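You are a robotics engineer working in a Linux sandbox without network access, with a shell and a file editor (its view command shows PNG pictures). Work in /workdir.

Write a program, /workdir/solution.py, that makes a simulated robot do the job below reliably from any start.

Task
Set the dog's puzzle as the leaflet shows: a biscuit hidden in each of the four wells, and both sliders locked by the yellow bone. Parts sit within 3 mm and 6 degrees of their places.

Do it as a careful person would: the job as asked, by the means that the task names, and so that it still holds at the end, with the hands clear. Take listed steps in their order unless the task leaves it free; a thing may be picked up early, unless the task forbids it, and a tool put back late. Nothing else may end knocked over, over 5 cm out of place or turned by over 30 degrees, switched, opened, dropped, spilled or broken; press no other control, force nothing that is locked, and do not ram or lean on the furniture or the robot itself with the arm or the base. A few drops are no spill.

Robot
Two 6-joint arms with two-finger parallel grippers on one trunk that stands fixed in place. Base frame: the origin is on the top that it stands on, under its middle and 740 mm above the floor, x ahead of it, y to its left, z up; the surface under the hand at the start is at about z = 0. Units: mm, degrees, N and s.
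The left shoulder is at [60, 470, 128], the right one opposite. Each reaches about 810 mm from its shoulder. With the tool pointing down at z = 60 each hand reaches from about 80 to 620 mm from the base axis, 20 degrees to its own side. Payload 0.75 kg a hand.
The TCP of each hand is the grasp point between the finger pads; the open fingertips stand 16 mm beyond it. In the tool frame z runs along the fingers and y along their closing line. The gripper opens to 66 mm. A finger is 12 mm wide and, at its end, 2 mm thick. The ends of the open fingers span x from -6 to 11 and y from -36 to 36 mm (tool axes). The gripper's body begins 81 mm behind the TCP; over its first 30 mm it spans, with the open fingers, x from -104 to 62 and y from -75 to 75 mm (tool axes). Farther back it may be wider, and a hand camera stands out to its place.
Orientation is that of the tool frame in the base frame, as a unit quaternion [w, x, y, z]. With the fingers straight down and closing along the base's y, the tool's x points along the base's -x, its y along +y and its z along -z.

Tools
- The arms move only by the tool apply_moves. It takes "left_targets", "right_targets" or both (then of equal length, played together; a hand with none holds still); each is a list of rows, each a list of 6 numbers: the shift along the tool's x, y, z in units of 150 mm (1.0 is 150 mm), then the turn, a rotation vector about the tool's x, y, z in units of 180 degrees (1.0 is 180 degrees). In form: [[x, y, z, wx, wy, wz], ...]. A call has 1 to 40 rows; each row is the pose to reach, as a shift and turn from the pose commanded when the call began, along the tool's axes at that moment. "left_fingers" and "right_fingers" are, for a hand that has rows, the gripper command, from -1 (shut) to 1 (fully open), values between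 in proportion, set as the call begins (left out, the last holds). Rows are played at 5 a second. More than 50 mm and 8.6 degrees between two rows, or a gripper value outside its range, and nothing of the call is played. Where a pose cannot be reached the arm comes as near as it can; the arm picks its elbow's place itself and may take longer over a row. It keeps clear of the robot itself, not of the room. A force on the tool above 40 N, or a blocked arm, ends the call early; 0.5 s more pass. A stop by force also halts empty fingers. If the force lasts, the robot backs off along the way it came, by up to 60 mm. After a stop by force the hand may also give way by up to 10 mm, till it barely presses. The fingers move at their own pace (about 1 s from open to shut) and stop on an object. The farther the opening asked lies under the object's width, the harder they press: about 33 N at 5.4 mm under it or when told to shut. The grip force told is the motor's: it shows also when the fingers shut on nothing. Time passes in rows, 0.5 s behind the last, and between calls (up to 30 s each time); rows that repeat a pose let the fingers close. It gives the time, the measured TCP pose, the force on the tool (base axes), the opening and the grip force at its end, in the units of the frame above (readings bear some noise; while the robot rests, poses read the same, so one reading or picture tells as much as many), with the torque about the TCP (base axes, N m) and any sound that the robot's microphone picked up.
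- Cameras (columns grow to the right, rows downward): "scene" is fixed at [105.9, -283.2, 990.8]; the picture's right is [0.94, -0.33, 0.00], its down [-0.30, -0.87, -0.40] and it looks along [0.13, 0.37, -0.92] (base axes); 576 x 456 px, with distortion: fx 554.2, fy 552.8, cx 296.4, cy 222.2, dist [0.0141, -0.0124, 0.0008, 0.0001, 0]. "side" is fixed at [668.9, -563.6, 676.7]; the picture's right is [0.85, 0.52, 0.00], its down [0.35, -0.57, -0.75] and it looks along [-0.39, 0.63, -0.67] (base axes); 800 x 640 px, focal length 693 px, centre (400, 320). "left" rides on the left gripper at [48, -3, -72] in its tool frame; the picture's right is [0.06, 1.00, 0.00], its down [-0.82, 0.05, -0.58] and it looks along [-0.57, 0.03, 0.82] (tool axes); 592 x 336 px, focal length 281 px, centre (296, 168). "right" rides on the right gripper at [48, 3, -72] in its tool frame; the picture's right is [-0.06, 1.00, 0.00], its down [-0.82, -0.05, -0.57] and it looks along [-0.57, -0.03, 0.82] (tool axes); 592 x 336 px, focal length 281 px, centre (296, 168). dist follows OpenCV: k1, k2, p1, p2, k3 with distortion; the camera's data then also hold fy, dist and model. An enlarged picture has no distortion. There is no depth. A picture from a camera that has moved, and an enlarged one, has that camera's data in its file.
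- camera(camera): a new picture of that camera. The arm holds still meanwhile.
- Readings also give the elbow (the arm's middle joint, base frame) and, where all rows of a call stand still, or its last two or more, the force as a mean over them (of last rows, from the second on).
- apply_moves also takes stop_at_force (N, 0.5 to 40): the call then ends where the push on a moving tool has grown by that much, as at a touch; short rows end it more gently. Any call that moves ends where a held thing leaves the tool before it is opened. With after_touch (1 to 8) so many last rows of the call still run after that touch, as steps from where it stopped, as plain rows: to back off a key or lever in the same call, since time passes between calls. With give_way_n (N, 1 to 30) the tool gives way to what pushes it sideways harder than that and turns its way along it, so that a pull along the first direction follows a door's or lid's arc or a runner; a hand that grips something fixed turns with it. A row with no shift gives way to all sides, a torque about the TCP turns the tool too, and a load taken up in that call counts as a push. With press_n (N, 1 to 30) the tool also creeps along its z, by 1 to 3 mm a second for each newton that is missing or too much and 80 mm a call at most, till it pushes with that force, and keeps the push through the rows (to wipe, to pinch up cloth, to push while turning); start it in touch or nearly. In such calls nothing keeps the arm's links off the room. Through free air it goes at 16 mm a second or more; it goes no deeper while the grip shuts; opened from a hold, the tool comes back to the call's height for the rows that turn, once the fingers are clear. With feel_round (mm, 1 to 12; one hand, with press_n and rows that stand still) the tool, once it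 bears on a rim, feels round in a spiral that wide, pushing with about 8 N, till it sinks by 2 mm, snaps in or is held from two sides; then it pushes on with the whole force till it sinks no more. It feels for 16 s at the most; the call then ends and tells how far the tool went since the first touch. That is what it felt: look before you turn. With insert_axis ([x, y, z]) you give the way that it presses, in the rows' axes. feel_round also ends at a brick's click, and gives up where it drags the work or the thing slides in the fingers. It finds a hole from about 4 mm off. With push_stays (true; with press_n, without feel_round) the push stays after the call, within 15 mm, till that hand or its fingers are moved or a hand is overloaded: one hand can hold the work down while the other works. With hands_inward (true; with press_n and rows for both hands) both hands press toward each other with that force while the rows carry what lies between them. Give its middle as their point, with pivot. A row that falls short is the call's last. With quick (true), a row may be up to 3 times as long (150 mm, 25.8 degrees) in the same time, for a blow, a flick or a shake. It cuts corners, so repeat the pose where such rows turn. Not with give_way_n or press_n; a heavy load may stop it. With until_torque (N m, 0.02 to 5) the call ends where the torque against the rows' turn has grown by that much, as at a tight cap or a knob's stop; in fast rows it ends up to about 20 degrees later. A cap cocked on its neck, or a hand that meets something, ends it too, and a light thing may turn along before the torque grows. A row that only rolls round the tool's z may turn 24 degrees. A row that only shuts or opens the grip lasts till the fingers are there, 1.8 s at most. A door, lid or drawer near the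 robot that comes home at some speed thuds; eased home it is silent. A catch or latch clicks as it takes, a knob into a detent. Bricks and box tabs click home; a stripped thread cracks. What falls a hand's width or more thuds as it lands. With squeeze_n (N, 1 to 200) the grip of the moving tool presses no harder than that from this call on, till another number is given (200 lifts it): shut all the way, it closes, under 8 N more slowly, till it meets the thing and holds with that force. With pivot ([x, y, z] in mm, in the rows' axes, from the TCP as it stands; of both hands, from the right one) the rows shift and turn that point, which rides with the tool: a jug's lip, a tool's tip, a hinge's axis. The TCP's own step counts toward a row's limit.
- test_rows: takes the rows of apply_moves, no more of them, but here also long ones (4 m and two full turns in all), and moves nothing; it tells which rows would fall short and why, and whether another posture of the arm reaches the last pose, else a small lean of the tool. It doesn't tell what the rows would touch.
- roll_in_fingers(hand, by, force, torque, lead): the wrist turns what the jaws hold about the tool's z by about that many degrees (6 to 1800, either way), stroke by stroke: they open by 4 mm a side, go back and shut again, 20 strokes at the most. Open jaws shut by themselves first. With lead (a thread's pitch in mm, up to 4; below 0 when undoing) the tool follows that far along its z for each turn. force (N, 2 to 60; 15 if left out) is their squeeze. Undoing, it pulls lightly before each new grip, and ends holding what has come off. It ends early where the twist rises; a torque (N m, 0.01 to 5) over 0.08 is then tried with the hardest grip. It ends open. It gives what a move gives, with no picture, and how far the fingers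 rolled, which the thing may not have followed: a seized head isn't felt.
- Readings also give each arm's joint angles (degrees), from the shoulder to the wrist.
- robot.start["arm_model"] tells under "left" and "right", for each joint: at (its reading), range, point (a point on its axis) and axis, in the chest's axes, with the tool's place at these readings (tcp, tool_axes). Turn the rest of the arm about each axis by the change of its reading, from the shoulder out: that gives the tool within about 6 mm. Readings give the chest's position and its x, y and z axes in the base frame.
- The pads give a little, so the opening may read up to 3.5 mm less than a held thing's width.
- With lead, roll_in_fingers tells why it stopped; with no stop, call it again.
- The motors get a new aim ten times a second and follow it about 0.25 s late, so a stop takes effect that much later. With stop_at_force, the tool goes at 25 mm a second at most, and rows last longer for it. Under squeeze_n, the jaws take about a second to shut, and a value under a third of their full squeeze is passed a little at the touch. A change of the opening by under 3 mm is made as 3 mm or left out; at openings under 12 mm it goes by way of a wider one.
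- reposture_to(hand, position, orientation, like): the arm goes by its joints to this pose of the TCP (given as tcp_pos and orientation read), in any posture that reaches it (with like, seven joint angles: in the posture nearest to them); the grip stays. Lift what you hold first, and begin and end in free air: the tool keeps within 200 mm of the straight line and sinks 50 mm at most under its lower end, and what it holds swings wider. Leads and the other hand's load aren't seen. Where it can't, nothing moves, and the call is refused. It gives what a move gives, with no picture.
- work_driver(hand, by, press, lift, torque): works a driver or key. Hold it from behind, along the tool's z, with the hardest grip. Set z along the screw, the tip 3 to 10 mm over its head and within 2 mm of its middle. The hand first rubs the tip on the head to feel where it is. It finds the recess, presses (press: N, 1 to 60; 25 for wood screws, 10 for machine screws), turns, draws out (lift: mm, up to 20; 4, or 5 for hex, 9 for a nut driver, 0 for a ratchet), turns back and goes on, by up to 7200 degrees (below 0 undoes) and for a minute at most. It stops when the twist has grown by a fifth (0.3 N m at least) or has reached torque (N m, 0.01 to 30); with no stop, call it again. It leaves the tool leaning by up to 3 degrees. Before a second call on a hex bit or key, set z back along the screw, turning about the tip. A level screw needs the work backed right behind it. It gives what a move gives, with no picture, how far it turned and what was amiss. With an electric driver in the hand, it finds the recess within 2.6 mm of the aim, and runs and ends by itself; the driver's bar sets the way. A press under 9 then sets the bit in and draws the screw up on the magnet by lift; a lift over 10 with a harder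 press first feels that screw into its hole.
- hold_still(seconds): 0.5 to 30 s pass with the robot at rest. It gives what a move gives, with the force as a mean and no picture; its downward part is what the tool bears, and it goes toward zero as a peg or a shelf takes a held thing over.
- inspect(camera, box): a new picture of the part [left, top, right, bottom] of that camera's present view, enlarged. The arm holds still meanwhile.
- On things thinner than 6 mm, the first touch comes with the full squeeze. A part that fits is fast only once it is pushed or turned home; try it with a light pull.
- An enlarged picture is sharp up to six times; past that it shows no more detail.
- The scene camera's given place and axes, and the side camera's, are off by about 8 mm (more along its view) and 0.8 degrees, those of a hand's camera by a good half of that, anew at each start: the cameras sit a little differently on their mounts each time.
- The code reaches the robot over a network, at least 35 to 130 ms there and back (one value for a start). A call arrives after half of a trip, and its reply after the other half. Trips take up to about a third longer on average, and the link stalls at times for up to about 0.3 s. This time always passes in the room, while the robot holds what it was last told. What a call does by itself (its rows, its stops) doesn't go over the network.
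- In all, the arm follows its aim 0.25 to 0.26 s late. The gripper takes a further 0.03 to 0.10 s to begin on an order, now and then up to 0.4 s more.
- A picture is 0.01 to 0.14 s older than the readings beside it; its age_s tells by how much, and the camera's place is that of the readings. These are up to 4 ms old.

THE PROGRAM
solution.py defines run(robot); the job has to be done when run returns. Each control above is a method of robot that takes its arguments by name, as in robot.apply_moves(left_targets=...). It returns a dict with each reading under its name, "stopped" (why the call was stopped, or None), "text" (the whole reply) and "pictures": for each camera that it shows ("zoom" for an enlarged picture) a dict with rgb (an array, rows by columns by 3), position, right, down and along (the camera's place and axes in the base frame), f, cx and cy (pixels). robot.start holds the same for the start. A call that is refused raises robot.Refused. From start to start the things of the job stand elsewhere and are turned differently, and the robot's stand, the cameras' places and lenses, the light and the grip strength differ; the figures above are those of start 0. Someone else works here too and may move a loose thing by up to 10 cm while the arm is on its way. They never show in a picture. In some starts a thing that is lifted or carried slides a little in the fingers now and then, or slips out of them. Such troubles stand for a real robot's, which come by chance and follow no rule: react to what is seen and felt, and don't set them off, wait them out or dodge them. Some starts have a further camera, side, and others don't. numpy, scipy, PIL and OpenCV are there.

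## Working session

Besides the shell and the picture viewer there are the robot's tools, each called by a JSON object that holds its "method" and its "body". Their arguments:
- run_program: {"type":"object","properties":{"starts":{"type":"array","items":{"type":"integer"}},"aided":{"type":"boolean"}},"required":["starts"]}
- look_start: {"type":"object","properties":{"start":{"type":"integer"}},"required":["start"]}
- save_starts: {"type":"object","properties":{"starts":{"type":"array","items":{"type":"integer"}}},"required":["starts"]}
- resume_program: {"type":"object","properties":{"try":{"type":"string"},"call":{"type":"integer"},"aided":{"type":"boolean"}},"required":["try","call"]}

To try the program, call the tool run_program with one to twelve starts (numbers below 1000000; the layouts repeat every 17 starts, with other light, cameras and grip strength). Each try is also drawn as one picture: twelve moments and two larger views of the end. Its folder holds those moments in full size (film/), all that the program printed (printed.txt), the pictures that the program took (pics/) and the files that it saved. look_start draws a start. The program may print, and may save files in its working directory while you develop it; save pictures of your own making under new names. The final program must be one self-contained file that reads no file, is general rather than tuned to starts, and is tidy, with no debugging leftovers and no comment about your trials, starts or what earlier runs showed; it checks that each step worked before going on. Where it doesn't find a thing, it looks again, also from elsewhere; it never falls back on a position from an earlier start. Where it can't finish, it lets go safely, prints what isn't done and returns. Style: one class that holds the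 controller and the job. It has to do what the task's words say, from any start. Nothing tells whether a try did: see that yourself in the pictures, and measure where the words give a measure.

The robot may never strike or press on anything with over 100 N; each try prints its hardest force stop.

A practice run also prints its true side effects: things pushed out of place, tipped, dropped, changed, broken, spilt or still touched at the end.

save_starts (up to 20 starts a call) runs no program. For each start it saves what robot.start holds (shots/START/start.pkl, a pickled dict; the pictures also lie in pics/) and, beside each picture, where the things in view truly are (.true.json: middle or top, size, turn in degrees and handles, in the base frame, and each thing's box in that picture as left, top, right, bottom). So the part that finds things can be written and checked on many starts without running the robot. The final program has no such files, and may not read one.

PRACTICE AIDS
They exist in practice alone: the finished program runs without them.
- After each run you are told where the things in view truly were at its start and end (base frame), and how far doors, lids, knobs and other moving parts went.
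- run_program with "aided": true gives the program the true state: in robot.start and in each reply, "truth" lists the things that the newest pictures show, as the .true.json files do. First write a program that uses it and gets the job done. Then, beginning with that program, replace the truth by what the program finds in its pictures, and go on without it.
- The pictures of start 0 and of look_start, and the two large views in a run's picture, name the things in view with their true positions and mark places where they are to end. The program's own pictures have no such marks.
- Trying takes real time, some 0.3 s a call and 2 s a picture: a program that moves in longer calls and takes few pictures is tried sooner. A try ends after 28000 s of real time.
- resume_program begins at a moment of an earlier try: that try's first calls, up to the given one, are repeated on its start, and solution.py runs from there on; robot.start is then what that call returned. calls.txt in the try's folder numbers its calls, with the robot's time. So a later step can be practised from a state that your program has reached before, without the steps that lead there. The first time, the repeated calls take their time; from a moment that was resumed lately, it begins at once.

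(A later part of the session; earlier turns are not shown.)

```bash
cd /workdir && cat src/c_vision.py
```

```text
# ---------------------------------------------------------------- pictures

def table_colour(picture):
    rgb = picture['rgb'].astype(np.float32)
    _, saturation, value = cv2.split(cv2.cvtColor(rgb / 255, cv2.COLOR_RGB2HSV))
    grey = (saturation < 0.3) & (value > 0.3) & (value < 0.75)
    return np.median(rgb[grey], 0) if grey.sum() > 500 else np.full(3, 135.0, np.float32)


def camera_pose(picture):
    return pose_of_axes(picture['position'], [picture['right'], picture['down'], picture['along']])


def view_of(picture, table, frame):
    """A picture with the table's colour scaled to (1, 1, 1), taken by a camera at frame."""
    rgb = cv2.GaussianBlur(picture['rgb'].astype(np.float32), (0, 0), 0.7) / table
    hue, saturation, value = cv2.split(cv2.cvtColor(rgb, cv2.COLOR_RGB2HSV))
    return Record(rgb=rgb, hue=np.where(hue > 300, hue - 360, hue), saturation=saturation, value=value, frame=frame,
                  f=picture['f'], centre=np.array([picture['cx'], picture['cy']]) - 0.5,
                  hidden=np.zeros(value.shape, np.uint8))


def project(view, frame, points):
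    local = transform(inverse(view.frame) @ frame, points)
    return view.centre + view.f * local[..., :2] / np.maximum(local[..., 2:], 1.0)


def on_plane(view, pixel, height):
    ray = view.frame[:3, :3] @ np.r_[(pixel - view.centre) / view.f, 1]
    return view.frame[:3, 3] + ray * (height - view.frame[2, 3]) / min(ray[2], -0.05)


def sample(image, pixels, outside=0):
    pixels = np.clip(pixels, -100, 5000).astype(np.float32)
    flat = pixels if pixels.ndim == 3 else pixels[None]
    values = cv2.remap(image, flat, None, cv2.INTER_LINEAR, borderMode=cv2.BORDER_CONSTANT, borderValue=(outside,) * 3)
    return values if pixels.ndim == 3 else values[0]


def silhouette(view, frame, solids, corner=(0, 0), shape=None):
    mask = np.zeros(shape or view.value.shape, np.uint8)
    for solid in solids:
        pixels = np.clip(project(view, frame, solid) - corner, -5000, 5000)
        cv2.fillConvexPoly(mask, cv2.convexHull((pixels * 8).astype(np.int32)), 1, cv2.LINE_8, 3)
    return mask


def grown(mask, pixels):
    return cv2.dilate(mask.astype(np.uint8), cv2.getStructuringElement(cv2.MORPH_ELLIPSE, (2 * pixels + 1,) * 2))


def robot_pixels(view):
    """Broad dark and grey patches, and what is known to be hidden."""
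    dark = ((view.value < 0.5) & (view.saturation < 0.35)).astype(np.uint8)
    return view.hidden | cv2.morphologyEx(dark, cv2.MORPH_OPEN, np.ones((5, 5), np.uint8))


def colour_mask(view, kind):
    return (view.hue > kind.hue[0]) & (view.hue < kind.hue[1]) & (view.saturation > kind.palest) & (view.value > 0.2)


def wood_mask(view):
    return (view.hue > 17) & (view.hue < 42) & (view.saturation > 0.3) & (view.value > 0.2)


# ---------------------------------------------------------------- fitting shapes to edges

def edge_offsets(image, pixels, normals, reach, polar, least):
    """How far along each normal the nearest strong edge lies, and whether there is one."""
    steps = np.arange(-reach - 1, reach + 1.01, 0.5)
    line = pixels[:, None] + normals[:, None] * steps[:, None]
    aside = (normals[:, ::-1] * (1.2, -1.2))[:, None]
    profile = sum(sample(image, line + side * aside, np.nan) for side in (-1, 0, 1)) / 3
    slope = np.nan_to_num(profile[:, 2:] - profile[:, :-2]).reshape(len(pixels), len(steps) - 2, -1)
    strength = np.linalg.norm(slope, axis=2) * (slope.sum(2) * np.reshape(polar, (-1, 1)) >= 0)
    before, middle, after = strength[:, :-2], strength[:, 1:-1], strength[:, 2:]
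    score = middle * (middle >= before) * (middle >= after) * np.exp(-0.8 * (steps[2:-2] / reach) ** 2)
    rows, best = np.arange(len(pixels)), score.argmax(1)
    a, b, c = before[rows, best], middle[rows, best], after[rows, best]
    fine = np.clip(0.5 * (a - c) / np.minimum(a - 2 * b + c, -1e-6), -1, 1)
    return steps[2:-2][best] + 0.5 * fine, (score.max(1) > 0) & (b > least)


def edge_outline(view, frame, edges):
    points = edges[:, :3]
    pixels = project(view, frame, points)
    normals = unit(project(view, frame, points + 0.1 * edges[:, 3:6]) - pixels)[:, ::-1] * (1, -1)
    side = ((project(view, frame, points + 0.1 * edges[:, 6:9]) - pixels) * normals).sum(1)
    return points, pixels, normals * np.sign(side)[:, None], edges[:, 9]


def solid_outline(view, frame, solids):
    """Points on the outline of a union of convex solids, with normals that point into it."""
    hulls = []
    for solid in solids:
        pixels = project(view, frame, solid)
        ring = cv2.convexHull(pixels.astype(np.float32), returnPoints=False)[:, 0]
        sides = np.roll(pixels[ring], -1, 0) - pixels[ring]
        hulls.append((solid[ring], pixels[ring], np.linalg.norm(sides, axis=1), unit(sides)[:, ::-1] * (-1, 1)))
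    spacing = max(2.0, max(hull[2].sum() for hull in hulls) / 160)
    points, normals = [], []
    for corners, _, lengths, inward in hulls:
        run = np.r_[0, np.cumsum(lengths)]
        at = np.arange(spacing / 2, run[-1], spacing)
        side = np.searchsorted(run, at, 'right') - 1
        share = ((at - run[side]) / lengths[side])[:, None]
        ring = corners[side] * (1 - share) + np.roll(corners, -1, 0)[side] * share
        pixels, free = project(view, frame, ring), np.ones(len(ring), bool)
        for other, outline, _, other_inward in hulls:
            if other is not corners:
                free &= ((pixels[:, None] - outline) * other_inward).sum(2).min(1) < -0.3
        points.append(ring[free])
        normals.append(inward[side][free])
    points = np.vstack(points)
    return points, project(view, frame, points), np.vstack(normals), np.ones(len(points))


def fit_edges(view, image, outline, start, spread, reaches, least, hidden, prior=None):
    """The pose near start whose outline lies on the image's edges; spread is how far it may stray from the prior."""
    frame, prior, firmness = start, start if prior is None else prior, np.diag(1 / np.square(spread))
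    fit = Record(pose=start, share=0.0, count=0, doubt=np.diag(np.square(spread)))
    for reach in reaches:
        points, pixels, normals, polar = outline(frame)
        seen = sample(hidden, pixels, 1) == 0 if len(points) else np.zeros(0, bool)
        if seen.sum() < 8:
            return fit
        points, pixels, normals, polar = points[seen], pixels[seen], normals[seen], polar[seen]
        offsets, found = edge_offsets(image, pixels, normals, reach, polar, least)
        goals = pixels + normals * offsets[:, None]
        for _ in range(3):
            relative = inverse(view.frame) @ frame
            local = transform(relative, points)
            flat = local[:, :2] / local[:, 2:]
            misses = ((goals - view.centre - view.f * flat) * normals).sum(1)
            pull = (np.c_[normals, -(normals * flat).sum(1)] * view.f / local[:, 2:]) @ relative[:3, :3]
            jacobian = np.c_[pull, np.cross(points, pull)]
            weighted = jacobian.T * found / (1 + (misses / max(0.6, reach / 4)) ** 2)
            doubt = np.linalg.inv(weighted @ jacobian + firmness)
            step = doubt @ (weighted @ misses + firmness @ difference(frame, prior))
            frame = frame @ pose(step[:3], step[3:])
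        agree = found & (abs(misses) < 1.2)
        fit = Record(pose=frame, share=agree.mean(), count=agree.sum(), doubt=doubt)
    return fit


def spread_of(flat, height, lean, turn):
    return np.array([flat, flat, height, lean * DEG, lean * DEG, turn * DEG])


def fit_mount(view, opening):
    """The camera's true pose in the tool frame, from the outline of the fingers; view.frame is the given one."""
    edges = finger_edges(opening)
    fits = [fit_edges(view, view.rgb, lambda frame: edge_outline(view, frame, edges), pose(view.frame[:3, :3] @ shift),
                      spread_of(8, 8, 0.6, 0.6), (24, 16, 12, 9, 7, 5, 3, 2, 2), 0.06, view.hidden, pose())
            for shift in grid((0,), (-6, 0, 6), (-8, 0, 8))]
    return max(fits, key=lambda fit: fit.count)


# ---------------------------------------------------------------- the board

def in_sight(view, board, points):
    """Which points of the board's frame the board itself doesn't hide."""
    ways = unit(transform(inverse(board), view.frame[:3, 3]) - points)
    rays = points[:, None] + ways[:, None] * np.arange(1.5, 45, 1.5)[:, None]
    return (board_height(rays[..., 0], rays[..., 1]) < rays[..., 2]).all(1)


def fit_board(view, start, spread, reaches):
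    edges = BOARD_EDGES[in_sight(view, start, BOARD_EDGES[:, :3])]
    coloured = (view.saturation > 0.35) & ((view.hue < 14) | (view.hue > 60))
    return fit_edges(view, view.rgb, lambda frame: edge_outline(view, frame, edges), start, spread, reaches, 0.03,
                     grown(robot_pixels(view) | coloured, 2))


def board_guesses(view, middle, span, count=3):
    """The likeliest poses of the board within span of middle, from its pattern of cream and wood seen from above."""
    cell, half = 3.0, 50
    steps = np.arange(-half - int(span / cell), half + int(span / cell) + 1) * cell
    ground = np.c_[grid(steps, steps) + middle[:2], np.full(len(steps) ** 2, BOARD_TOP)]
    pixels = project(view, pose(), ground).reshape(len(steps), len(steps), 2)
    warmth = 1 - view.rgb[..., 2] / np.maximum(view.rgb[..., 0], 0.05)
    plain = (view.saturation < 0.3) & (view.value > 0.6)
    cream = plain * np.clip((warmth - 0.04) / 0.06, 0, 1) * np.clip((view.value - 0.85) / 0.3, 0, 1)
    layers = np.dstack([cream, wood_mask(view), plain - cream]) * (robot_pixels(view) == 0)[..., None]
    plan = sample(layers.astype(np.float32), pixels)
    local = np.c_[grid(*[np.arange(-half, half + 1) * cell] * 2), np.zeros((2 * half + 1) ** 2)]
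    found = []
    for yaw in np.arange(0, 360, 6) * DEG:
        x, y, _ = (local @ rotation(Z * yaw)).T
        height, rim = board_height(x, y), (abs(x) < 123) & (abs(y) < 110)
        pattern = np.select([height[:, None] == BOARD_TOP, height[:, None] > 0, rim[:, None]],
                            [(1, -1.5, -1), (-1.5, 2, -1.5), (-2, -0.2, 0.3)], 0.0)
        score = cv2.matchTemplate(plan, pattern.reshape(2 * half + 1, -1, 3).astype(np.float32), cv2.TM_CCORR)
        i, j = np.unravel_index(score.argmax(), score.shape)
        found.append((score[i, j], pose((middle[0] + steps[i + half], middle[1] + steps[j + half], 0), Z * yaw)))
    guesses = []
    for score, frame in sorted(found, key=lambda item: -item[0]):
        gaps = [difference(frame, other) for other in guesses]
        if score > 0 and all(np.hypot(gap[0], gap[1]) > 25 or abs(gap[5]) > 20 * DEG for gap in gaps):
            guesses.append(frame)
    return guesses[:count]


def find_board(view, middle, span, spread):
    scale = view.f / np.linalg.norm(view.frame[:3, 3] - np.r_[middle[:2], BOARD_TOP])
    reaches = [max(2.0, min(reach * scale, 22)) for reach in (12, 9, 7, 5, 3.5, 2.5, 1.5, 1)]
    fits = [fit_board(view, guess, spread, reaches) for guess in board_guesses(view, middle, span)]
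    fits = [fit for fit in fits if fit.share > 0.5 and fit.count > 80]
    return max(fits, key=lambda fit: fit.count * fit.share, default=None)


# ---------------------------------------------------------------- the leaflet

def find_leaflet(view):
    """The leaflet's pose and how well it shows: print on its face, paper against the table along its lower edges."""
    free = grown(robot_pixels(view), 3) == 0
    paper = np.minimum(view.value, 1.5) + 2.5 * (1 - view.rgb[..., 2] / np.maximum(view.rgb[..., 0], 0.05))
    paper = cv2.blur(np.where(free & (view.saturation < 0.25), paper, -100).astype(np.float32), (3, 3))
    paper[paper < 0] = np.nan
    ink = (abs(view.value - cv2.GaussianBlur(view.value, (0, 0), 2)) > 0.05) & free
    ink = np.where(free, np.clip(cv2.blur(ink.astype(np.float32), (21, 21)) * 25 - 1, -1, 1), 0).astype(np.float32)
    foot = X * np.linspace(-0.95, 0.95, 14)[:, None] * LEAFLET_HALF
    flank = LEAFLET_TOP * np.linspace(0.05, 0.7, 6)[:, None]
    rim = np.vstack([foot, flank + X * LEAFLET_HALF, flank - X * LEAFLET_HALF])
    inward = np.vstack([np.tile(unit(LEAFLET_TOP), (14, 1)), np.tile(-X, (6, 1)), np.tile(X, (6, 1))])
    face = grid((-0.75, -0.25, 0.25, 0.75), (0.15, 0.45, 0.75)) @ np.array([X * LEAFLET_HALF, LEAFLET_TOP])

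    def best_of(places, yaws, gap):
        best = (-np.inf, 0.0, places[0])
        for yaw in yaws:
            facing = places[places @ rotation(Z * yaw)[:2, 1] > 0.5 * np.linalg.norm(places, axis=1)]
            if len(facing):
                spots, turn = np.c_[facing, np.zeros(len(facing))][:, None], rotation(-Z * yaw)
                inner, outer = (sample(paper, project(view, pose(), spots + (rim + s * gap * inward) @ turn), np.nan)
                                for s in (1, -1))
                scores = np.nansum(np.clip((inner - outer) / 0.2, -1, 1), axis=1) / len(rim)
                scores += 0.4 * sample(ink, project(view, pose(), spots + face @ turn)).mean(1)
                best = max(best, (scores.max(), yaw, facing[scores.argmax()]), key=lambda item: item[0])
        return best

    _, yaw, place = best_of(grid(np.arange(-400, 750, 12), np.arange(-450, 450, 12)), np.arange(0, 360, 5) * DEG, 14)
    score, yaw, place = best_of(place + grid(*[np.arange(-24, 25, 3)] * 2), yaw + np.arange(-5, 6) * DEG, 7)
    return Record(pose=pose((*place, 0), Z * yaw), score=score)


# ---------------------------------------------------------------- the loose parts

def colour_contrast(view, kind):
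    return np.maximum(view.rgb @ np.array(kind.tint, np.float32), 0) / (0.35 + 0.65 * view.rgb.mean(2))


def without_wood(view, board):
    """The view with the board's wood and its deep shadows turned white, which leaves the more orange biscuits."""
    brown = wood_mask(view) & (grown(silhouette(view, board, [BOARD_SOLID]), 8) > 0)
    yellow, lit = cv2.blur(view.hue - 20 * view.saturation, (3, 3)), view.value > 0.5
    usual = np.clip(np.median(yellow[brown & lit]), 21.5, 26) if (brown & lit).any() else 23
    wood = brown & ((yellow > usual - 3.5) | ~lit)
    return Record(**{**vars(view), 'rgb': np.where(wood[..., None], np.float32(1), view.rgb),
                     'saturation': view.saturation * ~wood, 'value': np.where(wood, np.float32(1), view.value)})


def overlap(view, frame, kind, mask, hidden):
    """How well a part at frame accounts for the pixels of its colour, and what share of it is in sight."""
    pixels = project(view, frame, np.vstack(kind.solids))
    low, high = np.floor(pixels.min(0)).astype(int) - 4, np.ceil(pixels.max(0)).astype(int) + 5
    if (high - low).max() > 1500:
        return 0.0, 0.0
    window = np.dstack(np.meshgrid(np.arange(low[0], high[0]), np.arange(low[1], high[1])))
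    shape = silhouette(view, frame, kind.solids, low, window.shape[:2]) > 0
    free, coloured = sample(hidden, window, 1) == 0, sample(mask, window) > 0
    either = ((shape | coloured) & free).sum()
    return (shape & coloured & free).sum() / max(either, 1), (shape & free).sum() / max(shape.sum(), 1)


def fit_part(view, kind, start, spread, reach, board=None):
    """Fits a part within about reach of start; with the board's pose, by what stands out of the board.

    hug is the share of its outline with its colour inside and none outside; afloat counts the points of the outline
    that show although the board should hide them.
    """
    def outline(frame):
        rows = points, pixels, normals, _ = solid_outline(view, frame, kind.solids)
        if board is None:
            return rows
        seen = in_sight(view, board, transform(inverse(board) @ frame, points)) | (sample(mask, pixels + normals) > 0)
        return [row[seen] for row in rows]

    hidden, mask = robot_pixels(view), colour_mask(view, kind).astype(np.uint8)
    scale = view.f / np.linalg.norm(view.frame[:3, 3] - start[:3, 3])
    reaches = [max(2.0, min(reach * scale * share, 20)) for share in (1, 0.7, 0.5, 0.3)]
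    contrast, near_hidden = colour_contrast(view, kind), grown(hidden, 3)
    flat = np.minimum(contrast, 0.3) + 0.3 * cv2.GaussianBlur(mask.astype(np.float32), (0, 0), 1)
    fit = fit_edges(view, flat, outline, start, spread, reaches, 0.03, near_hidden)
    fit = fit_edges(view, contrast, outline, fit.pose, spread, (2.5, 2), 0.03, near_hidden, start)
    fit.match, fit.seen = overlap(view, fit.pose, kind, mask, grown(hidden, 2))
    points, pixels, normals, _ = outline(fit.pose)
    fit.hug = fit.afloat = 0
    if fit.count:
        inside, brink, outside = (sample(mask, pixels + depth * normals) > 0 for depth in (3.5, 0.5, -3.5))
        free = sample(near_hidden, pixels, 1) == 0
        fit.hug = (inside & ~outside & free).sum() / max(free.sum(), 1)
        if board is not None:
            fit.afloat = (brink & free & ~in_sight(view, board, transform(raised(inverse(board) @ fit.pose, 3), points))).sum()
    return fit


def fit_held_part(view, kind, start, spread, reach, board):
    """Fits a part over the board; the square cover also without its wall, which pales where it mirrors the board."""
    shapes = [kind]
    if kind is SQUARE_COVER:
        shapes.append(Record(**{**vars(kind), 'solids': [np.maximum(solid, (-99, -99, 16.5)) for solid in kind.solids]}))
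    return max((fit_part(view, shape, start, spread, reach, board) for shape in shapes), key=lambda fit: fit.share)


def fit_biscuit(view, board, starts, spread, reaches):
    """The best fit of a biscuit's outline by any change of colour, as it is much like the board's wood."""
    def outline(frame):
        points, pixels, normals, polar = solid_outline(view, frame, BISCUIT.solids)
        seen = in_sight(view, board, transform(raised(inverse(board) @ frame, -1), points))
        return points[seen], pixels[seen], normals[seen], 0 * polar[seen]

    hidden = grown(view.hidden, 3)
    return max((fit_edges(view, view.rgb, outline, start, spread, reaches, 0.04, hidden) for start in starts),
               key=lambda fit: fit.share * fit.count)


def fit_biscuit_in_well(view, board, well):
    """The best fit of the top of a biscuit that lies flat in a well; match is the share of it that has its colour."""
    rim = oval_edge((0, 0, 15), 12.2, 12.2, 40, -1)

    def shown(frame, rows):
        return rows[in_sight(view, board, transform(inverse(board) @ frame, rows[:, :3]))]

    def outline(frame):
        return edge_outline(view, frame, shown(frame, rim))

    hidden = grown(view.hidden, 3)
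    fit = max((fit_edges(view, view.rgb, outline, board @ well @ pose(shift), spread_of(2.5, 0.2, 0.2, 0.1), (3, 2, 2),
                         0.05, hidden) for shift in (0 * X, *turned(((2.2, 0),), count=6))), key=lambda fit: fit.count)
    fit.match = 0.0
    top = project(view, fit.pose, shown(fit.pose, turned(((10, 15), (7, 15), (4, 15)), count=12)))
    if fit.count and len(top):
        free, orange = sample(hidden, top, 1) == 0, colour_mask(without_wood(view, board), BISCUIT)
        fit.match = (sample(orange.astype(np.uint8), top) * free).sum() / max(free.sum(), 1)
    return fit


def blobs(view, kind, floor):
    """The patches of a kind's colour that are about as large as such a part, each with the place that it shows."""
    mask = (colour_mask(view, kind) & (robot_pixels(view) == 0)).astype(np.uint8)
    count, labels, stats, centres = cv2.connectedComponentsWithStats(cv2.morphologyEx(mask, cv2.MORPH_OPEN, np.ones((3, 3))))
    found = []
    for label in range(1, count):
        place, area = on_plane(view, centres[label], floor + 0.4 * kind.height), stats[label, cv2.CC_STAT_AREA]
        distance = np.linalg.norm(view.frame[:3, 3] - place)
        if 0.2 < area / (np.pi * (kind.radius * view.f / distance) ** 2) < 4 and area >= 25 and \
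                distance < 0.22 * view.f * kind.radius and -150 < place[0] < 800 and abs(place[1]) < 650:
            found.append(((labels == label).astype(np.uint8), place))
    return found


def find_parts(view, kind, sureness):
    """Fits of all parts of one kind that stand upright on the table; sureness is the spread of the table's height."""
    hidden, fits = robot_pixels(view), []
    for blob, place in blobs(view, kind, 0):
        starts = [pose((*place[:2], 0), Z * yaw) for yaw in np.arange(0, kind.period or 0.1, 15 * DEG)]
        for step in (8, 4):
            starts = sorted(starts, key=lambda frame: -overlap(view, frame, kind, blob, hidden)[0])[:4]
            starts = [pose((*shift, 0)) @ frame for frame in starts for shift in grid(*[(-step, 0, step)] * 2)]
        starts = sorted(starts, key=lambda frame: -overlap(view, frame, kind, blob, hidden)[0])
        other = next((frame for frame in starts if abs(wrapped(heading(frame) - heading(starts[0]), np.pi)) > 0.6), None)
        spread = spread_of(30, sureness, 0.3, 30 if kind.period else 0.1)
        fit = max((fit_part(view, kind, frame, spread, 6) for frame in (starts[0], other) if frame is not None),
                  key=lambda fit: fit.match + fit.share)
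        if min(fit.match, fit.share) > 0.6 and fit.match + fit.share > 1.45 and fit.seen > 0.35:
            fits.append(fit)
    return fits


def clearance(kind, frame, board):
    """How high a part at frame is over the table or the board."""
    skin = np.vstack([np.vstack([solid, (solid + solid[::-1] * (1, 1, 0) + solid * Z) / 2]) for solid in kind.solids])
    x, y, z = transform(inverse(board) @ frame, skin * (0.92, 0.92, 1)).T
    return (z - board_height(x, y)).min()


def stray_spread(kind):
    """How far a part may be from a guess; a biscuit's outline tells little of its height."""
    return spread_of(7, 1, 2.5, 0.1) if kind is BISCUIT else spread_of(7, 7, 12, 12)


def find_stray(view, kind, board):
    """The best fit of a part that lies in any way on the table or the board, or None."""
    view = without_wood(view, board) if kind is BISCUIT else view
    hidden, eye, fits = robot_pixels(view), view.frame[:3, 3], []
    spins = [pose(turn=Z * spin) @ pose(-0.35 * kind.height * Z) for spin in np.arange(0, kind.period or 0.1, np.pi / 2)]

    def dropped(turn, ray):
        frame = pose(eye + ray * (eye[2] - 85)) @ turn
        for _ in range(5):
            frame = pose(ray * max(0.8 * clearance(kind, frame, board), -3)) @ frame
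        return frame

    for blob, place in blobs(view, kind, FLOOR / 2):
        for tip in (0, 15, 90) if kind is BISCUIT else (0, 15, 35, 60, 90, 120, 150, 180):
            starts = [dropped(pose(turn=Z * yaw) @ pose(turn=X * tip * DEG) @ spin, (place - eye) / (eye[2] - place[2]))
                      for yaw in np.arange(0, 360, 20) * DEG for spin in spins]
            starts.sort(key=lambda frame: -overlap(view, frame, kind, blob, hidden)[0])
            fits += [fit_part(view, kind, frame, stray_spread(kind), 7, board) for frame in starts[:4]]
    fits = [fit for fit in fits if fit.match > 0.7 and fit.share > 0.6 and fit.seen > 0.75
            and abs(clearance(kind, fit.pose, board)) < 9]
    return max(fits, key=lambda fit: 2 * fit.match + fit.share - 0.1 * tilt(fit.pose), default=None)
```

```bash
cd /workdir && cat src/d_arm.py src/e_control.py
```

```text
# ---------------------------------------------------------------- the arms

JOINTS = [0, 1, 3, 4, 5, 6]
AXES = np.array([-Z, Y, Y, -X, Y, -X])
FLANGE = pose(turn=Y * np.pi / 2)
FULL_OPENING = 66.0
STIFFNESS = np.array([43, 265, 227, 10.4, 37, 10.4]) * 1000
# How far a joint's aim leads the joint while it turns backward and forward, and the least turn worth asking for.
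USUAL_LEAD = np.array([[-0.12, -2.1, -0.45, -0.15, -1.15, -0.2], [0.12, 0.4, 0.9, 0.15, -0.55, 0.2]]) * DEG
LEAST_TURN = np.array([0.05, 0.25, 0.12, 0.15, 0.12, 0.3]) * DEG
# Spread of the errors in an arm's readings: one offset for each joint, then a shift and a turn of the tool.
ERROR_SPREAD = np.r_[np.array([1.5, 0.35, 0.4, 3, 1.5, 2.5]) * DEG, 1.2, 0.3, 0.5, np.full(3, 0.25 * DEG)]


def arm_of(start, side):
    model = start['arm_model'][side]
    points = np.array(model['point'])[JOINTS] + start['chest position']
    at, shoulder = np.array(model['at'])[JOINTS] * DEG, points[1]
    upper, fore, outward = points[2] - shoulder, points[4] - points[2], np.cross(model['axis'][1], Z)
    rise, slope = np.arctan2(upper[2], upper @ outward), np.arctan2(fore[2], fore @ outward)
    return Record(side=side, shoulder=shoulder, upper=np.linalg.norm(upper), fore=np.linalg.norm(fore),
                  hand=np.linalg.norm(np.array(model['tcp']) + start['chest position'] - points[4]),
                  zero=np.array([0, -rise - at[1], rise - slope - at[2], 0, 0, 0]),
                  limits=np.array([model['range'][i] for i in JOINTS]).T * DEG, errors=np.zeros(12),
                  lead=USUAL_LEAD.copy(), held=None, parked=False, halted=False)


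def links(arm, joints):
    frames = [pose(arm.shoulder)]
    for length, axis, angle in zip((0, 0, arm.upper, arm.fore, 0, 0), AXES, joints + arm.zero):
        frames.append(frames[-1] @ pose(X * length, axis * angle))
    return frames[1:] + [frames[-1] @ pose(X * arm.hand) @ FLANGE]


def tool_of(arm, joints):
    return links(arm, joints)[-1]


def stretch(arm, tool):
    return np.linalg.norm(tool[:3, 3] - arm.hand * tool[:3, 2] - arm.shoulder) / (arm.upper + arm.fore)


def joints_of(arm, tool):
    """Joint angles for a tool pose, elbow up; the arm comes out straight where the pose is too far."""
    x, y, z = tool[:3, 3] - arm.hand * tool[:3, 2] - arm.shoulder
    span, bearing, pitch = np.sqrt(x * x + y * y + z * z), np.arctan2(y, x), np.arctan2(z, np.hypot(x, y))
    rise, slope = (pitch + s * np.arccos(np.clip((a * a + span * span - b * b) / (2 * a * span), -1, 1))
                   for s, a, b in ((1, arm.upper, arm.fore), (-1, arm.fore, arm.upper)))
    wrist = rotation(Y * slope) @ rotation(-Z * bearing) @ tool[:3, :3] @ FLANGE[:3, :3].T
    return np.array([-bearing, -rise, rise - slope, -np.arctan2(wrist[1, 0], -wrist[2, 0]),
                     np.arccos(np.clip(wrist[0, 0], -1, 1)), -np.arctan2(wrist[0, 1], wrist[0, 2])]) - arm.zero


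def true_tool(arm, read_joints, errors):
    return tool_of(arm, read_joints + errors[:6]) @ pose(errors[6:9], errors[9:])


def joints_for(arm, tool):
    """What the joints must read for the tool truly to be there."""
    return joints_of(arm, tool @ inverse(pose(arm.errors[6:9], arm.errors[9:]))) - arm.errors[:6]


def jacobian_of(arm, joints, point):
    frames = np.array(links(arm, joints + arm.errors[:6])[:6])
    axes = np.einsum('nij,nj->ni', frames[:, :3, :3], AXES)
    return np.vstack([np.cross(axes, point - frames[:, :3, 3]).T, axes.T])


def within_reach(arm, tool, joints):
    room = np.minimum(joints - arm.limits[0], arm.limits[1] - joints).min()
    return stretch(arm, tool) < 0.975 and room > 7 * DEG and joints[4] > 15 * DEG


def drawn_in(arm, tool):
    """The pose itself, or the nearest one toward the shoulder that the arm reaches."""
    while stretch(arm, tool) > 0.975:
        tool = pose(3 * unit(arm.shoulder + arm.hand * tool[:3, 2] - tool[:3, 3])) @ tool
    return tool


def pointing_down(point, yaw, lean=0.0):
    """A tool pose whose fingers lean toward yaw, with the camera on the other side."""
    return pose(point, Z * yaw) @ pose(turn=Y * (np.pi - lean))


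def course(arm, start, end, pace):
    """Joint angles along a straight line of the tool, pace mm a row at most, easing in and out."""
    first, last = tool_of(arm, start)[:3, 3], tool_of(arm, end)[:3, 3]
    length = max(np.linalg.norm(last - first), 260 * abs(end - start).max())
    count = max(2, int(np.ceil(1.3 * length / pace)))
    path = []
    for share in np.arange(1, count) / count:
        share -= 0.3 * np.sin(2 * np.pi * share) / (2 * np.pi)
        joints = start + (end - start) * share
        tool, point = tool_of(arm, joints), first + (last - first) * share
        swing = wrapped(np.angle(complex(*(point - arm.shoulder)[:2]) / complex(*(tool[:3, 3] - arm.shoulder)[:2])))
        tool = pose(turn=Z * swing) @ tool
        tool[:3, 3] = point
        path.append(joints + wrapped(joints_of(arm, tool) - joints))
    return path + [end]


def short_steps(arm, start, end):
    """Joint angles that lead to end in steps no longer than a row may be."""
    gap, middle = difference(tool_of(arm, start), tool_of(arm, end)), (start + end) / 2
    if np.linalg.norm(gap[:3]) < 48 and np.linalg.norm(gap[3:]) < 8.3 * DEG:
        return [end]
    return short_steps(arm, start, middle) + short_steps(arm, middle, end)


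def calibrated(arms, sightings, board):
    """Both arms' reading errors and the board's pose that best explain the sightings (arm, joints, fit in the tool)."""
    def solve(moved_at):
        spread = np.r_[ERROR_SPREAD, ERROR_SPREAD, 40, 40, 5 * DEG, 60, 60, 20 * DEG]

        def board_of(values, index):
            x, y, yaw = values[24:27] + values[27:] * (index >= moved_at)
            return board @ pose((x, y, 0), Z * yaw)

        def misses(values):
            rows = [values / spread]
            for index, (arm, joints, fit) in enumerate(sightings):
                errors = values[:12] if arm is arms[0] else values[12:24]
                miss = difference(true_tool(arm, joints, errors) @ fit.pose, board_of(values, index))
                noise = 2 * fit.doubt + np.diag(np.square(spread_of(0.4, 0.4, 0.1, 0.12)))
                rows.append(np.linalg.solve(np.linalg.cholesky(noise), miss))
            return np.concatenate(rows)

        values = np.zeros(len(spread))
        for _ in range(4):
            now = misses(values)
            slopes = np.array([(misses(values + step) - now) * 1000 for step in np.diag(spread) / 1000]).T
            values -= spread * np.linalg.lstsq(slopes, now, rcond=None)[0]
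        return np.square(misses(values)).sum(), values, board_of(values, len(sightings) - 1)

    best = solve(len(sightings))
    if best[0] > 15 * len(sightings):
        best = min([best] + [solve(index) for index in range(1, len(sightings))], key=lambda result: result[0])
    return best[1][:24].reshape(2, 12), best[2]


# ---------------------------------------------------------------- room to move

NEARBY = np.vstack([0 * Z, turned(((1.5, 0), (3, 0), (4.5, 0)), count=8)])


def hand_points(opening):
    """Points on the gripper in the tool frame, each with the room that it needs."""
    fingers = [(x, s * (opening / 2 + y), FINGERTIP - h, 2 + 0.08 * h) for s in (1, -1) for h in (0, 6, 12, 25, 45, 66)
               for x in (7.7 + 0.192 * h, -2.3 - 0.36 * h) for y in (0.1 * h, 1.6 + 0.463 * h)]
    body = np.vstack([grid((-35, 15, 62), (-75, -38, 0, 38, 75), (-81, -140), (10,)),
                      grid((-112, -72), (-24, 0, 24), (-84, -135), (10,)), [(0, 0, -200, 55)]])
    return np.vstack([fingers, body])


OPEN_HAND = hand_points(FULL_OPENING)


def post_distance(points, posts):
    """Distance of each point from the nearest of some upright cylinders (x, y, radius, height)."""
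    posts = np.array(posts)
    beside = np.linalg.norm(points[:, None, :2] - posts[:, :2], axis=2) - posts[:, 2]
    return np.maximum(beside, points[:, None, 2] - posts[:, 3]).min(1)


def board_distance(points, board):
    x, y, z = transform(inverse(board), points).T
    distance = np.maximum(np.maximum(abs(x) - 105, abs(y) - 92), z - RAIL_TOP)
    near = distance < 6
    if near.any():
        dx, dy, _ = NEARBY.T
        over = z[near, None] - board_height(x[near, None] + dx, y[near, None] + dy)
        distance[near] = np.minimum(np.maximum(np.hypot(dx, dy), over).min(1), 6)
    return distance


def leaflet_distance(points, leaflet):
    x, y, z = transform(inverse(leaflet), points).T
    before_face = (z * LEAFLET_TOP[1] - y * LEAFLET_TOP[2]) / np.linalg.norm(LEAFLET_TOP)
    return np.max([abs(x) - LEAFLET_HALF, before_face, y - LEAFLET_DEPTH, z - LEAFLET_TOP[2]], axis=0) - 8


# ---------------------------------------------------------------- the controller and the job

YAWS = np.arange(24) * 15 * DEG
LEANS = np.array([0, 10, -10, 20, -20, 30]) * DEG
SLANT, ASIDE = 7 * DEG, 4.5
CRUISE, CLEARANCE = 72.0, 20.0
PATIENCE = 10
SWEEP = grid((380, 220, 60), (-300, -130, 130, 300), (0,))


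class PuzzleSetter:
    """A step that meets with a setback raises RuntimeError; the hand then lets go and the step begins anew."""

    def __init__(self, robot):
        self.robot = robot
        self.arms = [arm_of(robot.start, side) for side in ('left', 'right')]
        self.cameras = {name: Record(table=table_colour(picture), frame=camera_pose(picture))
                        for name, picture in robot.start['pictures'].items() if name in ('scene', 'side')}
        self.body = [(0, 0, 50, 60), (0, 0, 36, 400)]
        self.body += [(*arm.shoulder[:2], *size) for arm in self.arms for size in ((105, 25), (78, 190))]
        self.board = self.leaflet = None
        self.loose, self.places = [], leaflet_places()
        self.setbacks, self.shaken, self.chance = 0, False, np.random.default_rng(0)
        for arm in self.arms:
            arm.table = table_colour(robot.start['pictures'][arm.side])
            self.take_readings(arm, robot.start)
            arm.aim = arm.joints + USUAL_LEAD.mean(0)

    @property
    def placed(self):
        return [place.part for place in self.places if place.part]

    def things(self, but=None):
        """Kind and pose of each part that lies open on the table or the board."""
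        return [(part.kind, part.pose) for part in self.loose if part is not but] + \
            [(part.kind, self.board @ part.pose) for part in self.placed if part is not but and part.kind is not BISCUIT]

    def missing(self, kind):
        """How many parts of a kind are not accounted for."""
        known = self.loose + self.placed + [arm.held for arm in self.arms if arm.held]
        return kind.count - sum(part.kind is kind for part in known)

    def undone(self):
        return [place for place in self.places if not done(place)]

    # ------------------------------------------------------------ moving

    def take_readings(self, arm, reply):
        arm.opening = reply[arm.side + '_width']
        self.locate(arm, pose_of_quaternion(reply[arm.side + '_tcp_pos'], reply[arm.side + '_orientation']))

    def locate(self, arm, read):
        arm.joints = joints_of(arm, read)
        arm.tool = true_tool(arm, arm.joints, arm.errors)

    def send(self, arm, aims, **options):
        """Plays joint aims as rows."""
        steps = [step for before, aim in zip([arm.aim] + aims, aims) for step in short_steps(arm, before, aim)]
        for first in range(0, len(steps), 40):
            batch, start = steps[first:first + 40], tool_of(arm, arm.aim)
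            rows = [(difference(start, tool_of(arm, aim)) / np.repeat((150, np.pi), 3)).tolist() for aim in batch]
            try:
                reply = self.robot.apply_moves(**{arm.side + '_targets': rows}, **options)
            except self.robot.Refused as refusal:
                raise RuntimeError(f'a move was refused: {refusal}') from refusal
            self.take_readings(arm, reply)
            arm.aim, arm.parked = batch[-1], False
            if reply['stopped'] or 'out of reach' in reply['text']:
                arm.aim, arm.halted = arm.joints.copy(), True
                raise RuntimeError(f'the {arm.side} hand was stopped: {reply["stopped"] or "out of reach"}')

    def restate_aim(self, arm):
        """Commands the arm's pose outright, since a stop leaves in doubt from where the rows count."""
        arm.aim = arm.joints + arm.lead.mean(0)
        tool = tool_of(arm, arm.aim)
        with suppress(self.robot.Refused):
            self.take_readings(arm, self.robot.reposture_to(
                hand=arm.side, position=tool[:3, 3].tolist(), orientation=quaternion_of(tool).tolist(),
                like=np.insert(arm.aim / DEG, 2, 0).tolist()))
        arm.halted = False

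    def set_fingers(self, arm, opening, squeeze=200):
        command = float(np.clip(2 * opening / FULL_OPENING - 1, -1, 1))
        self.send(arm, [arm.aim], squeeze_n=squeeze, **{arm.side + '_fingers': command})
        for _ in range(4):
            before = arm.opening
            if abs(before - opening) < 1.5:
                break
            self.send(arm, [arm.aim])
            if abs(arm.opening - before) < 0.3:
                break

    def follow(self, arm, path, force=None):
        """Takes the joints along a path, aiming ahead of each by what its friction needs; force is for work in touch."""
        path, joints = np.array(path), np.arange(6)
        moving = abs(path - arm.joints).max(0) > LEAST_TURN
        forward, before, aims, push = path[-1] > arm.joints, arm.joints, [], 0
        if force is not None:
            push = force @ jacobian_of(arm, path[-1], tool_of(arm, path[-1])[:3, 3])[:3] / STIFFNESS
            moving |= abs(push) > LEAST_TURN
        for point in path:
            forward = np.where(abs(point - before) > 0.1 * LEAST_TURN, point > before, forward)
            aims.append(np.where(moving, point + arm.lead[forward.astype(int), joints] + push, arm.aim))
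            before = point
        self.send(arm, aims + aims[-1:])
        if force is None:
            change = np.clip(arm.aim - arm.joints - arm.lead[forward.astype(int), joints], -DEG, DEG) * moving
            arm.lead += change * np.where(np.array([~forward, forward]), 0.8, 0.3)
            arm.lead[1] = np.maximum(arm.lead[1], arm.lead[0] + 0.5 * (USUAL_LEAD[1] - USUAL_LEAD[0]))

    def glide(self, arm, tool, pace=25.0, force=None):
        goal = joints_for(arm, tool)
        if stretch(arm, tool) > 0.992 or abs(goal[5] - arm.joints[5]) > np.pi or (abs(goal) > 174 * DEG).any():
            raise RuntimeError(f'the {arm.side} hand cannot reach that far')
        self.follow(arm, course(arm, arm.joints, goal, pace), force)

    def settle(self, arm, tool, flat, height, point=FINGERTIP * Z):
        """Brings a point of the tool to within flat and height of its place, sparing the sticky shoulder if it can."""
        goal = transform(tool, point)
        for _ in range(8):
            here = transform(arm.tool, point)
            miss = np.r_[goal - here, rotation_vector(tool[:3, :3] @ arm.tool[:3, :3].T)]
< truncated lines 307-314 >
...sq(slopes, np.r_[miss * weights, np.zeros(6)], rcond=None)[0]
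            self.follow(arm, [arm.joints + turn / 2, arm.joints + turn])
        return False

    def room(self, tool, opening, ignore=None, load=None):
        """By how much a gripper and its load clear everything but the ignored part, beyond what they need."""
        local = hand_points(opening)
        if load:
            rim = transform(load.grip, turned(((load.kind.radius, 0),), count=8))
            local = np.vstack([local, np.c_[rim, np.full(len(rim), 2)]])
        points = transform(tool, local[:, :3])
        posts = [(*at[:2, 3], radius, at[2, 3] + height) for kind, at in self.things(ignore) for radius, height in kind.posts]
        distance = np.minimum(post_distance(points, self.body + posts), points[:, 2] + 12 * (local[:, 3] < 4))
        if self.board is not None:
            distance = np.minimum(distance, board_distance(points, self.board))
        if self.leaflet:
            distance = np.minimum(distance, leaflet_distance(points, self.leaflet.pose))
        return (distance - local[:, 3]).min()

    def lowest(self, arm, tool):
        """The height of the fingertips, or of the foot of their load."""
        points = transform(arm.held.grip, np.vstack(arm.held.kind.solids)) if arm.held else FINGERTIP * Z[None]
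        return transform(tool, points)[:, 2].min()

    def rise(self, arm, height):
        """Goes straight up till nothing of the hand or its load is lower than height."""
        lift = height - self.lowest(arm, arm.tool)
        if lift > 8:
            self.glide(arm, drawn_in(arm, raised(arm.tool, lift)), 18)

    def travel(self, arm, tool, pace=36.0):
        """Goes over everything to a pose in free air, by way of the middle of the arm's range if need be."""
        for other in self.arms:
            if other is not arm and not other.parked and arm.parked is not None:
                self.park(other)
        self.rise(arm, CRUISE)
        start, end = arm.joints, joints_for(arm, tool)
        routes = [[]]
        for lift in (25, 50, 80):
            over = [joints_for(arm, drawn_in(arm, raised(frame, lift))) for frame in (arm.tool, tool)]
            routes += [over[1:], over[:1], over]
        for radius, height, share in grid((400, 300), (150, 210), (0.5, 0.2, 0.8)):
            bearing = -(start[0] + share * (end[0] - start[0]))
            point = np.r_[arm.shoulder[:2] + radius * np.array([np.cos(bearing), np.sin(bearing)]), height]
            middle = joints_for(arm, pointing_down(point, bearing))
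            routes.append([np.r_[middle[:5], joints[5]] for joints in (start, end)])
        ends = np.array([arm.tool[:3, 3], tool[:3, 3]])
        at_ends = np.array([self.room(frame, arm.opening, load=arm.held) for frame in (arm.tool, tool)])
        best = None
        for route in routes:
            stops = [start] + route + [end]
            path = [joints for a, b in zip(stops, stops[1:]) for joints in course(arm, a, b, pace)]
            frames = [true_tool(arm, joints, arm.errors) for joints in path]
            rooms = np.array([self.room(frame, arm.opening, load=arm.held) for frame in frames])
            needs = [min(CLEARANCE, *(at_ends + 0.3 * np.linalg.norm(ends - frame[:3, 3], axis=1))) for frame in frames]
            margin = (rooms - needs).min() + 3
            if best is None or margin > best[0] + 2 or margin > 0:
                best = (margin, rooms.min(), path)
            if margin > 0:
                break
        if best[1] < min(0, *at_ends) - 4:
            raise RuntimeError(f'the {arm.side} hand finds no free way')
        self.follow(arm, best[2])

    def park(self, arm, bearing=8 * DEG):
        bearing *= np.sign(arm.shoulder[1])
        point = arm.shoulder + (200 * np.cos(bearing), 200 * np.sin(bearing), 135)
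        arm.parked = None
        self.travel(arm, pointing_down(point, bearing))
        arm.parked = True

    # ------------------------------------------------------------ looking

    def look(self, arm):
        picture = self.robot.camera(camera=arm.side)['pictures'][arm.side]
        self.locate(arm, camera_pose(picture) @ inverse(arm.given_mount))
        view = view_of(picture, arm.table, arm.tool @ arm.mount)
        view.hidden = silhouette(view, arm.tool, [finger_solid(arm.opening, side) for side in (1, -1)])
        return view

    def without(self, view, things):
        """The view with some things, each a pose and its solids, counted as hidden."""
        hidden = view.hidden.copy()
        for frame, solids in things:
            if min(transform(inverse(view.frame) @ frame, solid)[:, 2].max() for solid in solids) > 0:
                hidden |= grown(silhouette(view, frame, solids), 1)
        return Record(**{**vars(view), 'hidden': hidden})

    def on_board(self):
        return [(self.board @ part.pose, part.kind.solids) for part in self.placed if part.kind is not BISCUIT]

    def singled_out(self, view, kind, frame, but=None):
        """The view without the things that stand before a part at frame or may be mistaken for it."""
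        own, hidden = grown(silhouette(view, frame, kind.solids), 1), view.hidden.copy()
        for other, at in self.things(but):
            before = np.linalg.norm(at[:3, 3] - view.frame[:3, 3]) < np.linalg.norm(frame[:3, 3] - view.frame[:3, 3])
            if (before or other is kind) and apart(at, frame) < 120:
                shown = grown(silhouette(view, at, other.solids), 3) & colour_mask(view, other)
                hidden |= shown & (own == 0) if other is kind else shown
        view = Record(**{**vars(view), 'hidden': hidden})
        return self.without(view, [(self.board, [BOARD_SOLID])]) if kind is BISCUIT and frame[2, 3] < 4 else view

    def measure_mount(self, arm):
        """Finds how the hand's camera sits, from the outline of the fingers against the table."""
        fits = []
        for bearing in (8, -15, 30):
            self.park(arm, bearing * DEG)
            self.set_fingers(arm, FULL_OPENING)
            self.send(arm, [arm.aim] * 3)
            picture = self.robot.camera(camera=arm.side)['pictures'][arm.side]
            arm.given_mount = inverse(tool_of(arm, arm.joints)) @ camera_pose(picture)
            fits.append(fit_mount(view_of(picture, arm.table, arm.given_mount), arm.opening))
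            if fits[-1].share > 0.85:
                break
        arm.mount = inverse(max(fits, key=lambda fit: fit.share).pose) @ arm.given_mount

    def track_board(self, arm, view, search=True):
        """Updates the board's pose from a hand's view; tells whether the view shows it well enough."""
        load = [(arm.tool @ arm.held.grip, arm.held.kind.solids)] if arm.held else []
        for spread, reaches, least in ((spread_of(2, 0.7, 0.25, 1), (6, 4, 3, 2, 2), 0.8),
                                       (spread_of(8, 1, 0.3, 4), (20, 14, 9, 6, 4, 2, 2), 0.68)):
            fit = fit_board(self.without(view, load + self.on_board()), levelled(self.board), spread, reaches)
            if fit.share > least and fit.count > 50:
                break
        else:
            fit = search and find_board(self.without(view, load), self.board[:3, 3], 120, spread_of(30, 1, 0.3, 8))
            if not fit or fit.share < 0.68 or fit.count < 120:
                return False
        self.board = fit.pose
        return True

    def notice(self, view, sureness):
        """Updates the list of loose parts from a view; gives those that it shows."""
        fixed = [(self.board, [BOARD_SOLID])] + self.on_board()
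        view = self.without(view, fixed + ([(self.leaflet.pose, [LEAFLET_SOLID])] if self.leaflet else []))
        bare = ((view.saturation < 0.14) & (robot_pixels(view) == 0)).astype(np.uint8)
        shown = []
        for kind in KINDS:
            known = [part for part in self.loose if part.kind is kind]
            for fit in find_parts(view, kind, sureness):
                part = next((part for part in known if apart(part.pose, fit.pose) < 22), None)
                if part is None:
                    part = Part(kind, fit.pose)
                    self.loose.append(part)
                part.pose = fit.pose
                shown.append(part)
            for part in known:
                if part not in shown and sample(bare, project(view, part.pose, turned(((7, 8),), count=6))).all():
                    self.forget(part)
            mine = sorted((part for part in self.loose if part.kind is kind), key=shown.__contains__)
            for part in mine[:max(0, -self.missing(kind))]:
                self.forget(part)
        return shown

    def forget(self, part):
        self.loose = [other for other in self.loose if other is not part]

    def fixed_view(self, name):
        camera = self.cameras[name]
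        return view_of(self.robot.camera(camera=name)['pictures'][name], camera.table, camera.frame)

    def survey(self, register=False):
        """Looks over the table with the arms parked; register sets the fixed cameras by the board as the hands saw it."""
        for arm in self.arms:
            if not arm.parked:
                self.park(arm)
        for name in sorted(self.cameras, reverse=True):
            camera, view = self.cameras[name], self.fixed_view(name)
            fit = find_board(view, np.array([280.0, 0.0]), 400, spread_of(30, 15, 1, 5))
            if fit and fit.count > 250:
                gap = difference(fit.pose, self.board) if register else np.full(6, np.inf)
                if np.hypot(gap[0], gap[1]) > 50 or abs(gap[5]) > 4 * DEG:
                    self.board = levelled(fit.pose)
                view.frame = camera.frame = levelled(self.board) @ inverse(fit.pose) @ view.frame
            leaflet = find_leaflet(view)
            if leaflet.score > (0.9 * self.leaflet.score if self.leaflet else 0.65):
                self.leaflet = leaflet
            if self.board is not None:
                self.notice(view, 4)

    def viewpoint(self, arm, point, roll, distance=125, lean=0.0, ahead=8.0):
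        """A free tool pose that brings a point into the clear part of the hand camera's view, or as near as may be."""
        bearing = np.arctan2(*(point - arm.shoulder)[1::-1])
        tool = pointing_down(point, bearing + roll, lean)
        tool = tool @ pose((ahead, 0, -distance))
        for _ in range(40):
            if within_reach(arm, tool, joints_for(arm, tool)) and stretch(arm, tool) < 0.93 and \
                    self.room(tool, FULL_OPENING) > 25:
                return tool
            tool[:3, 3] += 10 * unit(arm.shoulder + (250, 0, 80) - tool[:3, 3])
        return None

    def views_of(self, point, rolls=(0,)):
        """Yields a hand and its view of a point, from each of these sides that a hand gets to."""
        for roll in rolls:
            tools = [(arm, self.viewpoint(arm, point, roll * DEG)) for arm in self.arms]
            tools = [(arm, tool) for arm, tool in tools if tool is not None]
            if tools:
                arm, tool = min(tools, key=lambda entry: np.linalg.norm(entry[1][:2, 3] - point[:2]) + 40 * entry[0].parked)
                self.travel(arm, tool)
                self.set_fingers(arm, FULL_OPENING)
                yield arm, self.look(arm)

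    def unexplained(self, view, kind):
        """The view without the leaflet and the known parts of a kind."""
        things = [(at, other.solids) for other, at in self.things() if other is kind]
        return self.without(view, things + ([(self.leaflet.pose, [LEAFLET_SOLID])] if self.leaflet else []))

    def search(self, kind):
        """Looks with the hands for the missing parts of a kind: on the board, where their colour shows, all round."""
        points = [transform(self.board, (x, y, BOARD_TOP)) for x, y in grid((-50, 50), (CHANNEL_Y, 45))]
        points += [place for name in self.cameras
                   for _, place in blobs(self.unexplained(self.fixed_view(name), kind), kind, FLOOR / 2)]
        points += list(SWEEP)
        for index, point in enumerate(points):
            if any(np.linalg.norm(point[:2] - other[:2]) < 40 for other in points[:index]):
                continue
            for arm, view in self.views_of(point, (0, 50)):
                on_board = self.track_board(arm, view, search=False)
                self.notice(view, 1.0)
                for place in self.undone():
                    if on_board and place.kind is kind is BISCUIT and not place.part and self.missing(kind):
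                        at = self.sighted(view, place, place.rest)
                        place.part = None if at is None else Part(kind, at)
                fit = self.missing(kind) and find_stray(self.unexplained(view, kind), kind, self.board)
                if fit:
                    self.loose.append(Part(kind, fit.pose))
                if not self.missing(kind):
                    return
        raise LookupError(f'a {kind.name} is not to be found')

    def search_board(self):
        for point in SWEEP:
            for _, view in self.views_of(point):
                fit = find_board(view, point, 160, spread_of(30, 15, 4, 8))
                if fit and fit.share > 0.8 and fit.count > 150:
                    self.board = levelled(fit.pose)
                    return
        raise LookupError('the board is not to be found')

    def calibrate(self):
        """Finds the errors in both arms' readings by looking at the board from several sides."""
        sightings, start = [], self.board
        for arm in self.arms:
            for roll, distance, lean in ((-70, 125, 5), (0, 170, 18), (70, 125, 5), (0, 110, -5), (-30, 150, 25)):
                if sum(other is arm for other, _, _ in sightings) >= 3:
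                    break
                tool = self.viewpoint(arm, transform(self.board, BOARD_TOP * Z), roll * DEG, distance, lean * DEG, -15)
                if tool is None:
                    continue
                self.travel(arm, tool)
                fit = find_board(self.look(arm), self.board[:3, 3], 130, spread_of(30, 15, 4, 8))
                if fit and fit.share > 0.8 and fit.count > 150:
                    fit.pose = inverse(arm.tool) @ fit.pose
                    sightings.append((arm, arm.joints, fit))
                    errors, self.board = calibrated(self.arms, sightings, start)
                    for each, own in zip(self.arms, errors):
                        each.errors = own
                        self.locate(each, tool_of(each, each.joints))
        if not all(any(other is arm for other, _, _ in sightings) for arm in self.arms):
            self.board = None
            raise RuntimeError('a hand did not get to see the board')

    def prepare(self):
        for arm in self.arms:
            self.measure_mount(arm)
        self.survey()
        if self.board is None:
            self.search_board()
        self.calibrate()
        self.survey(register=True)
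```

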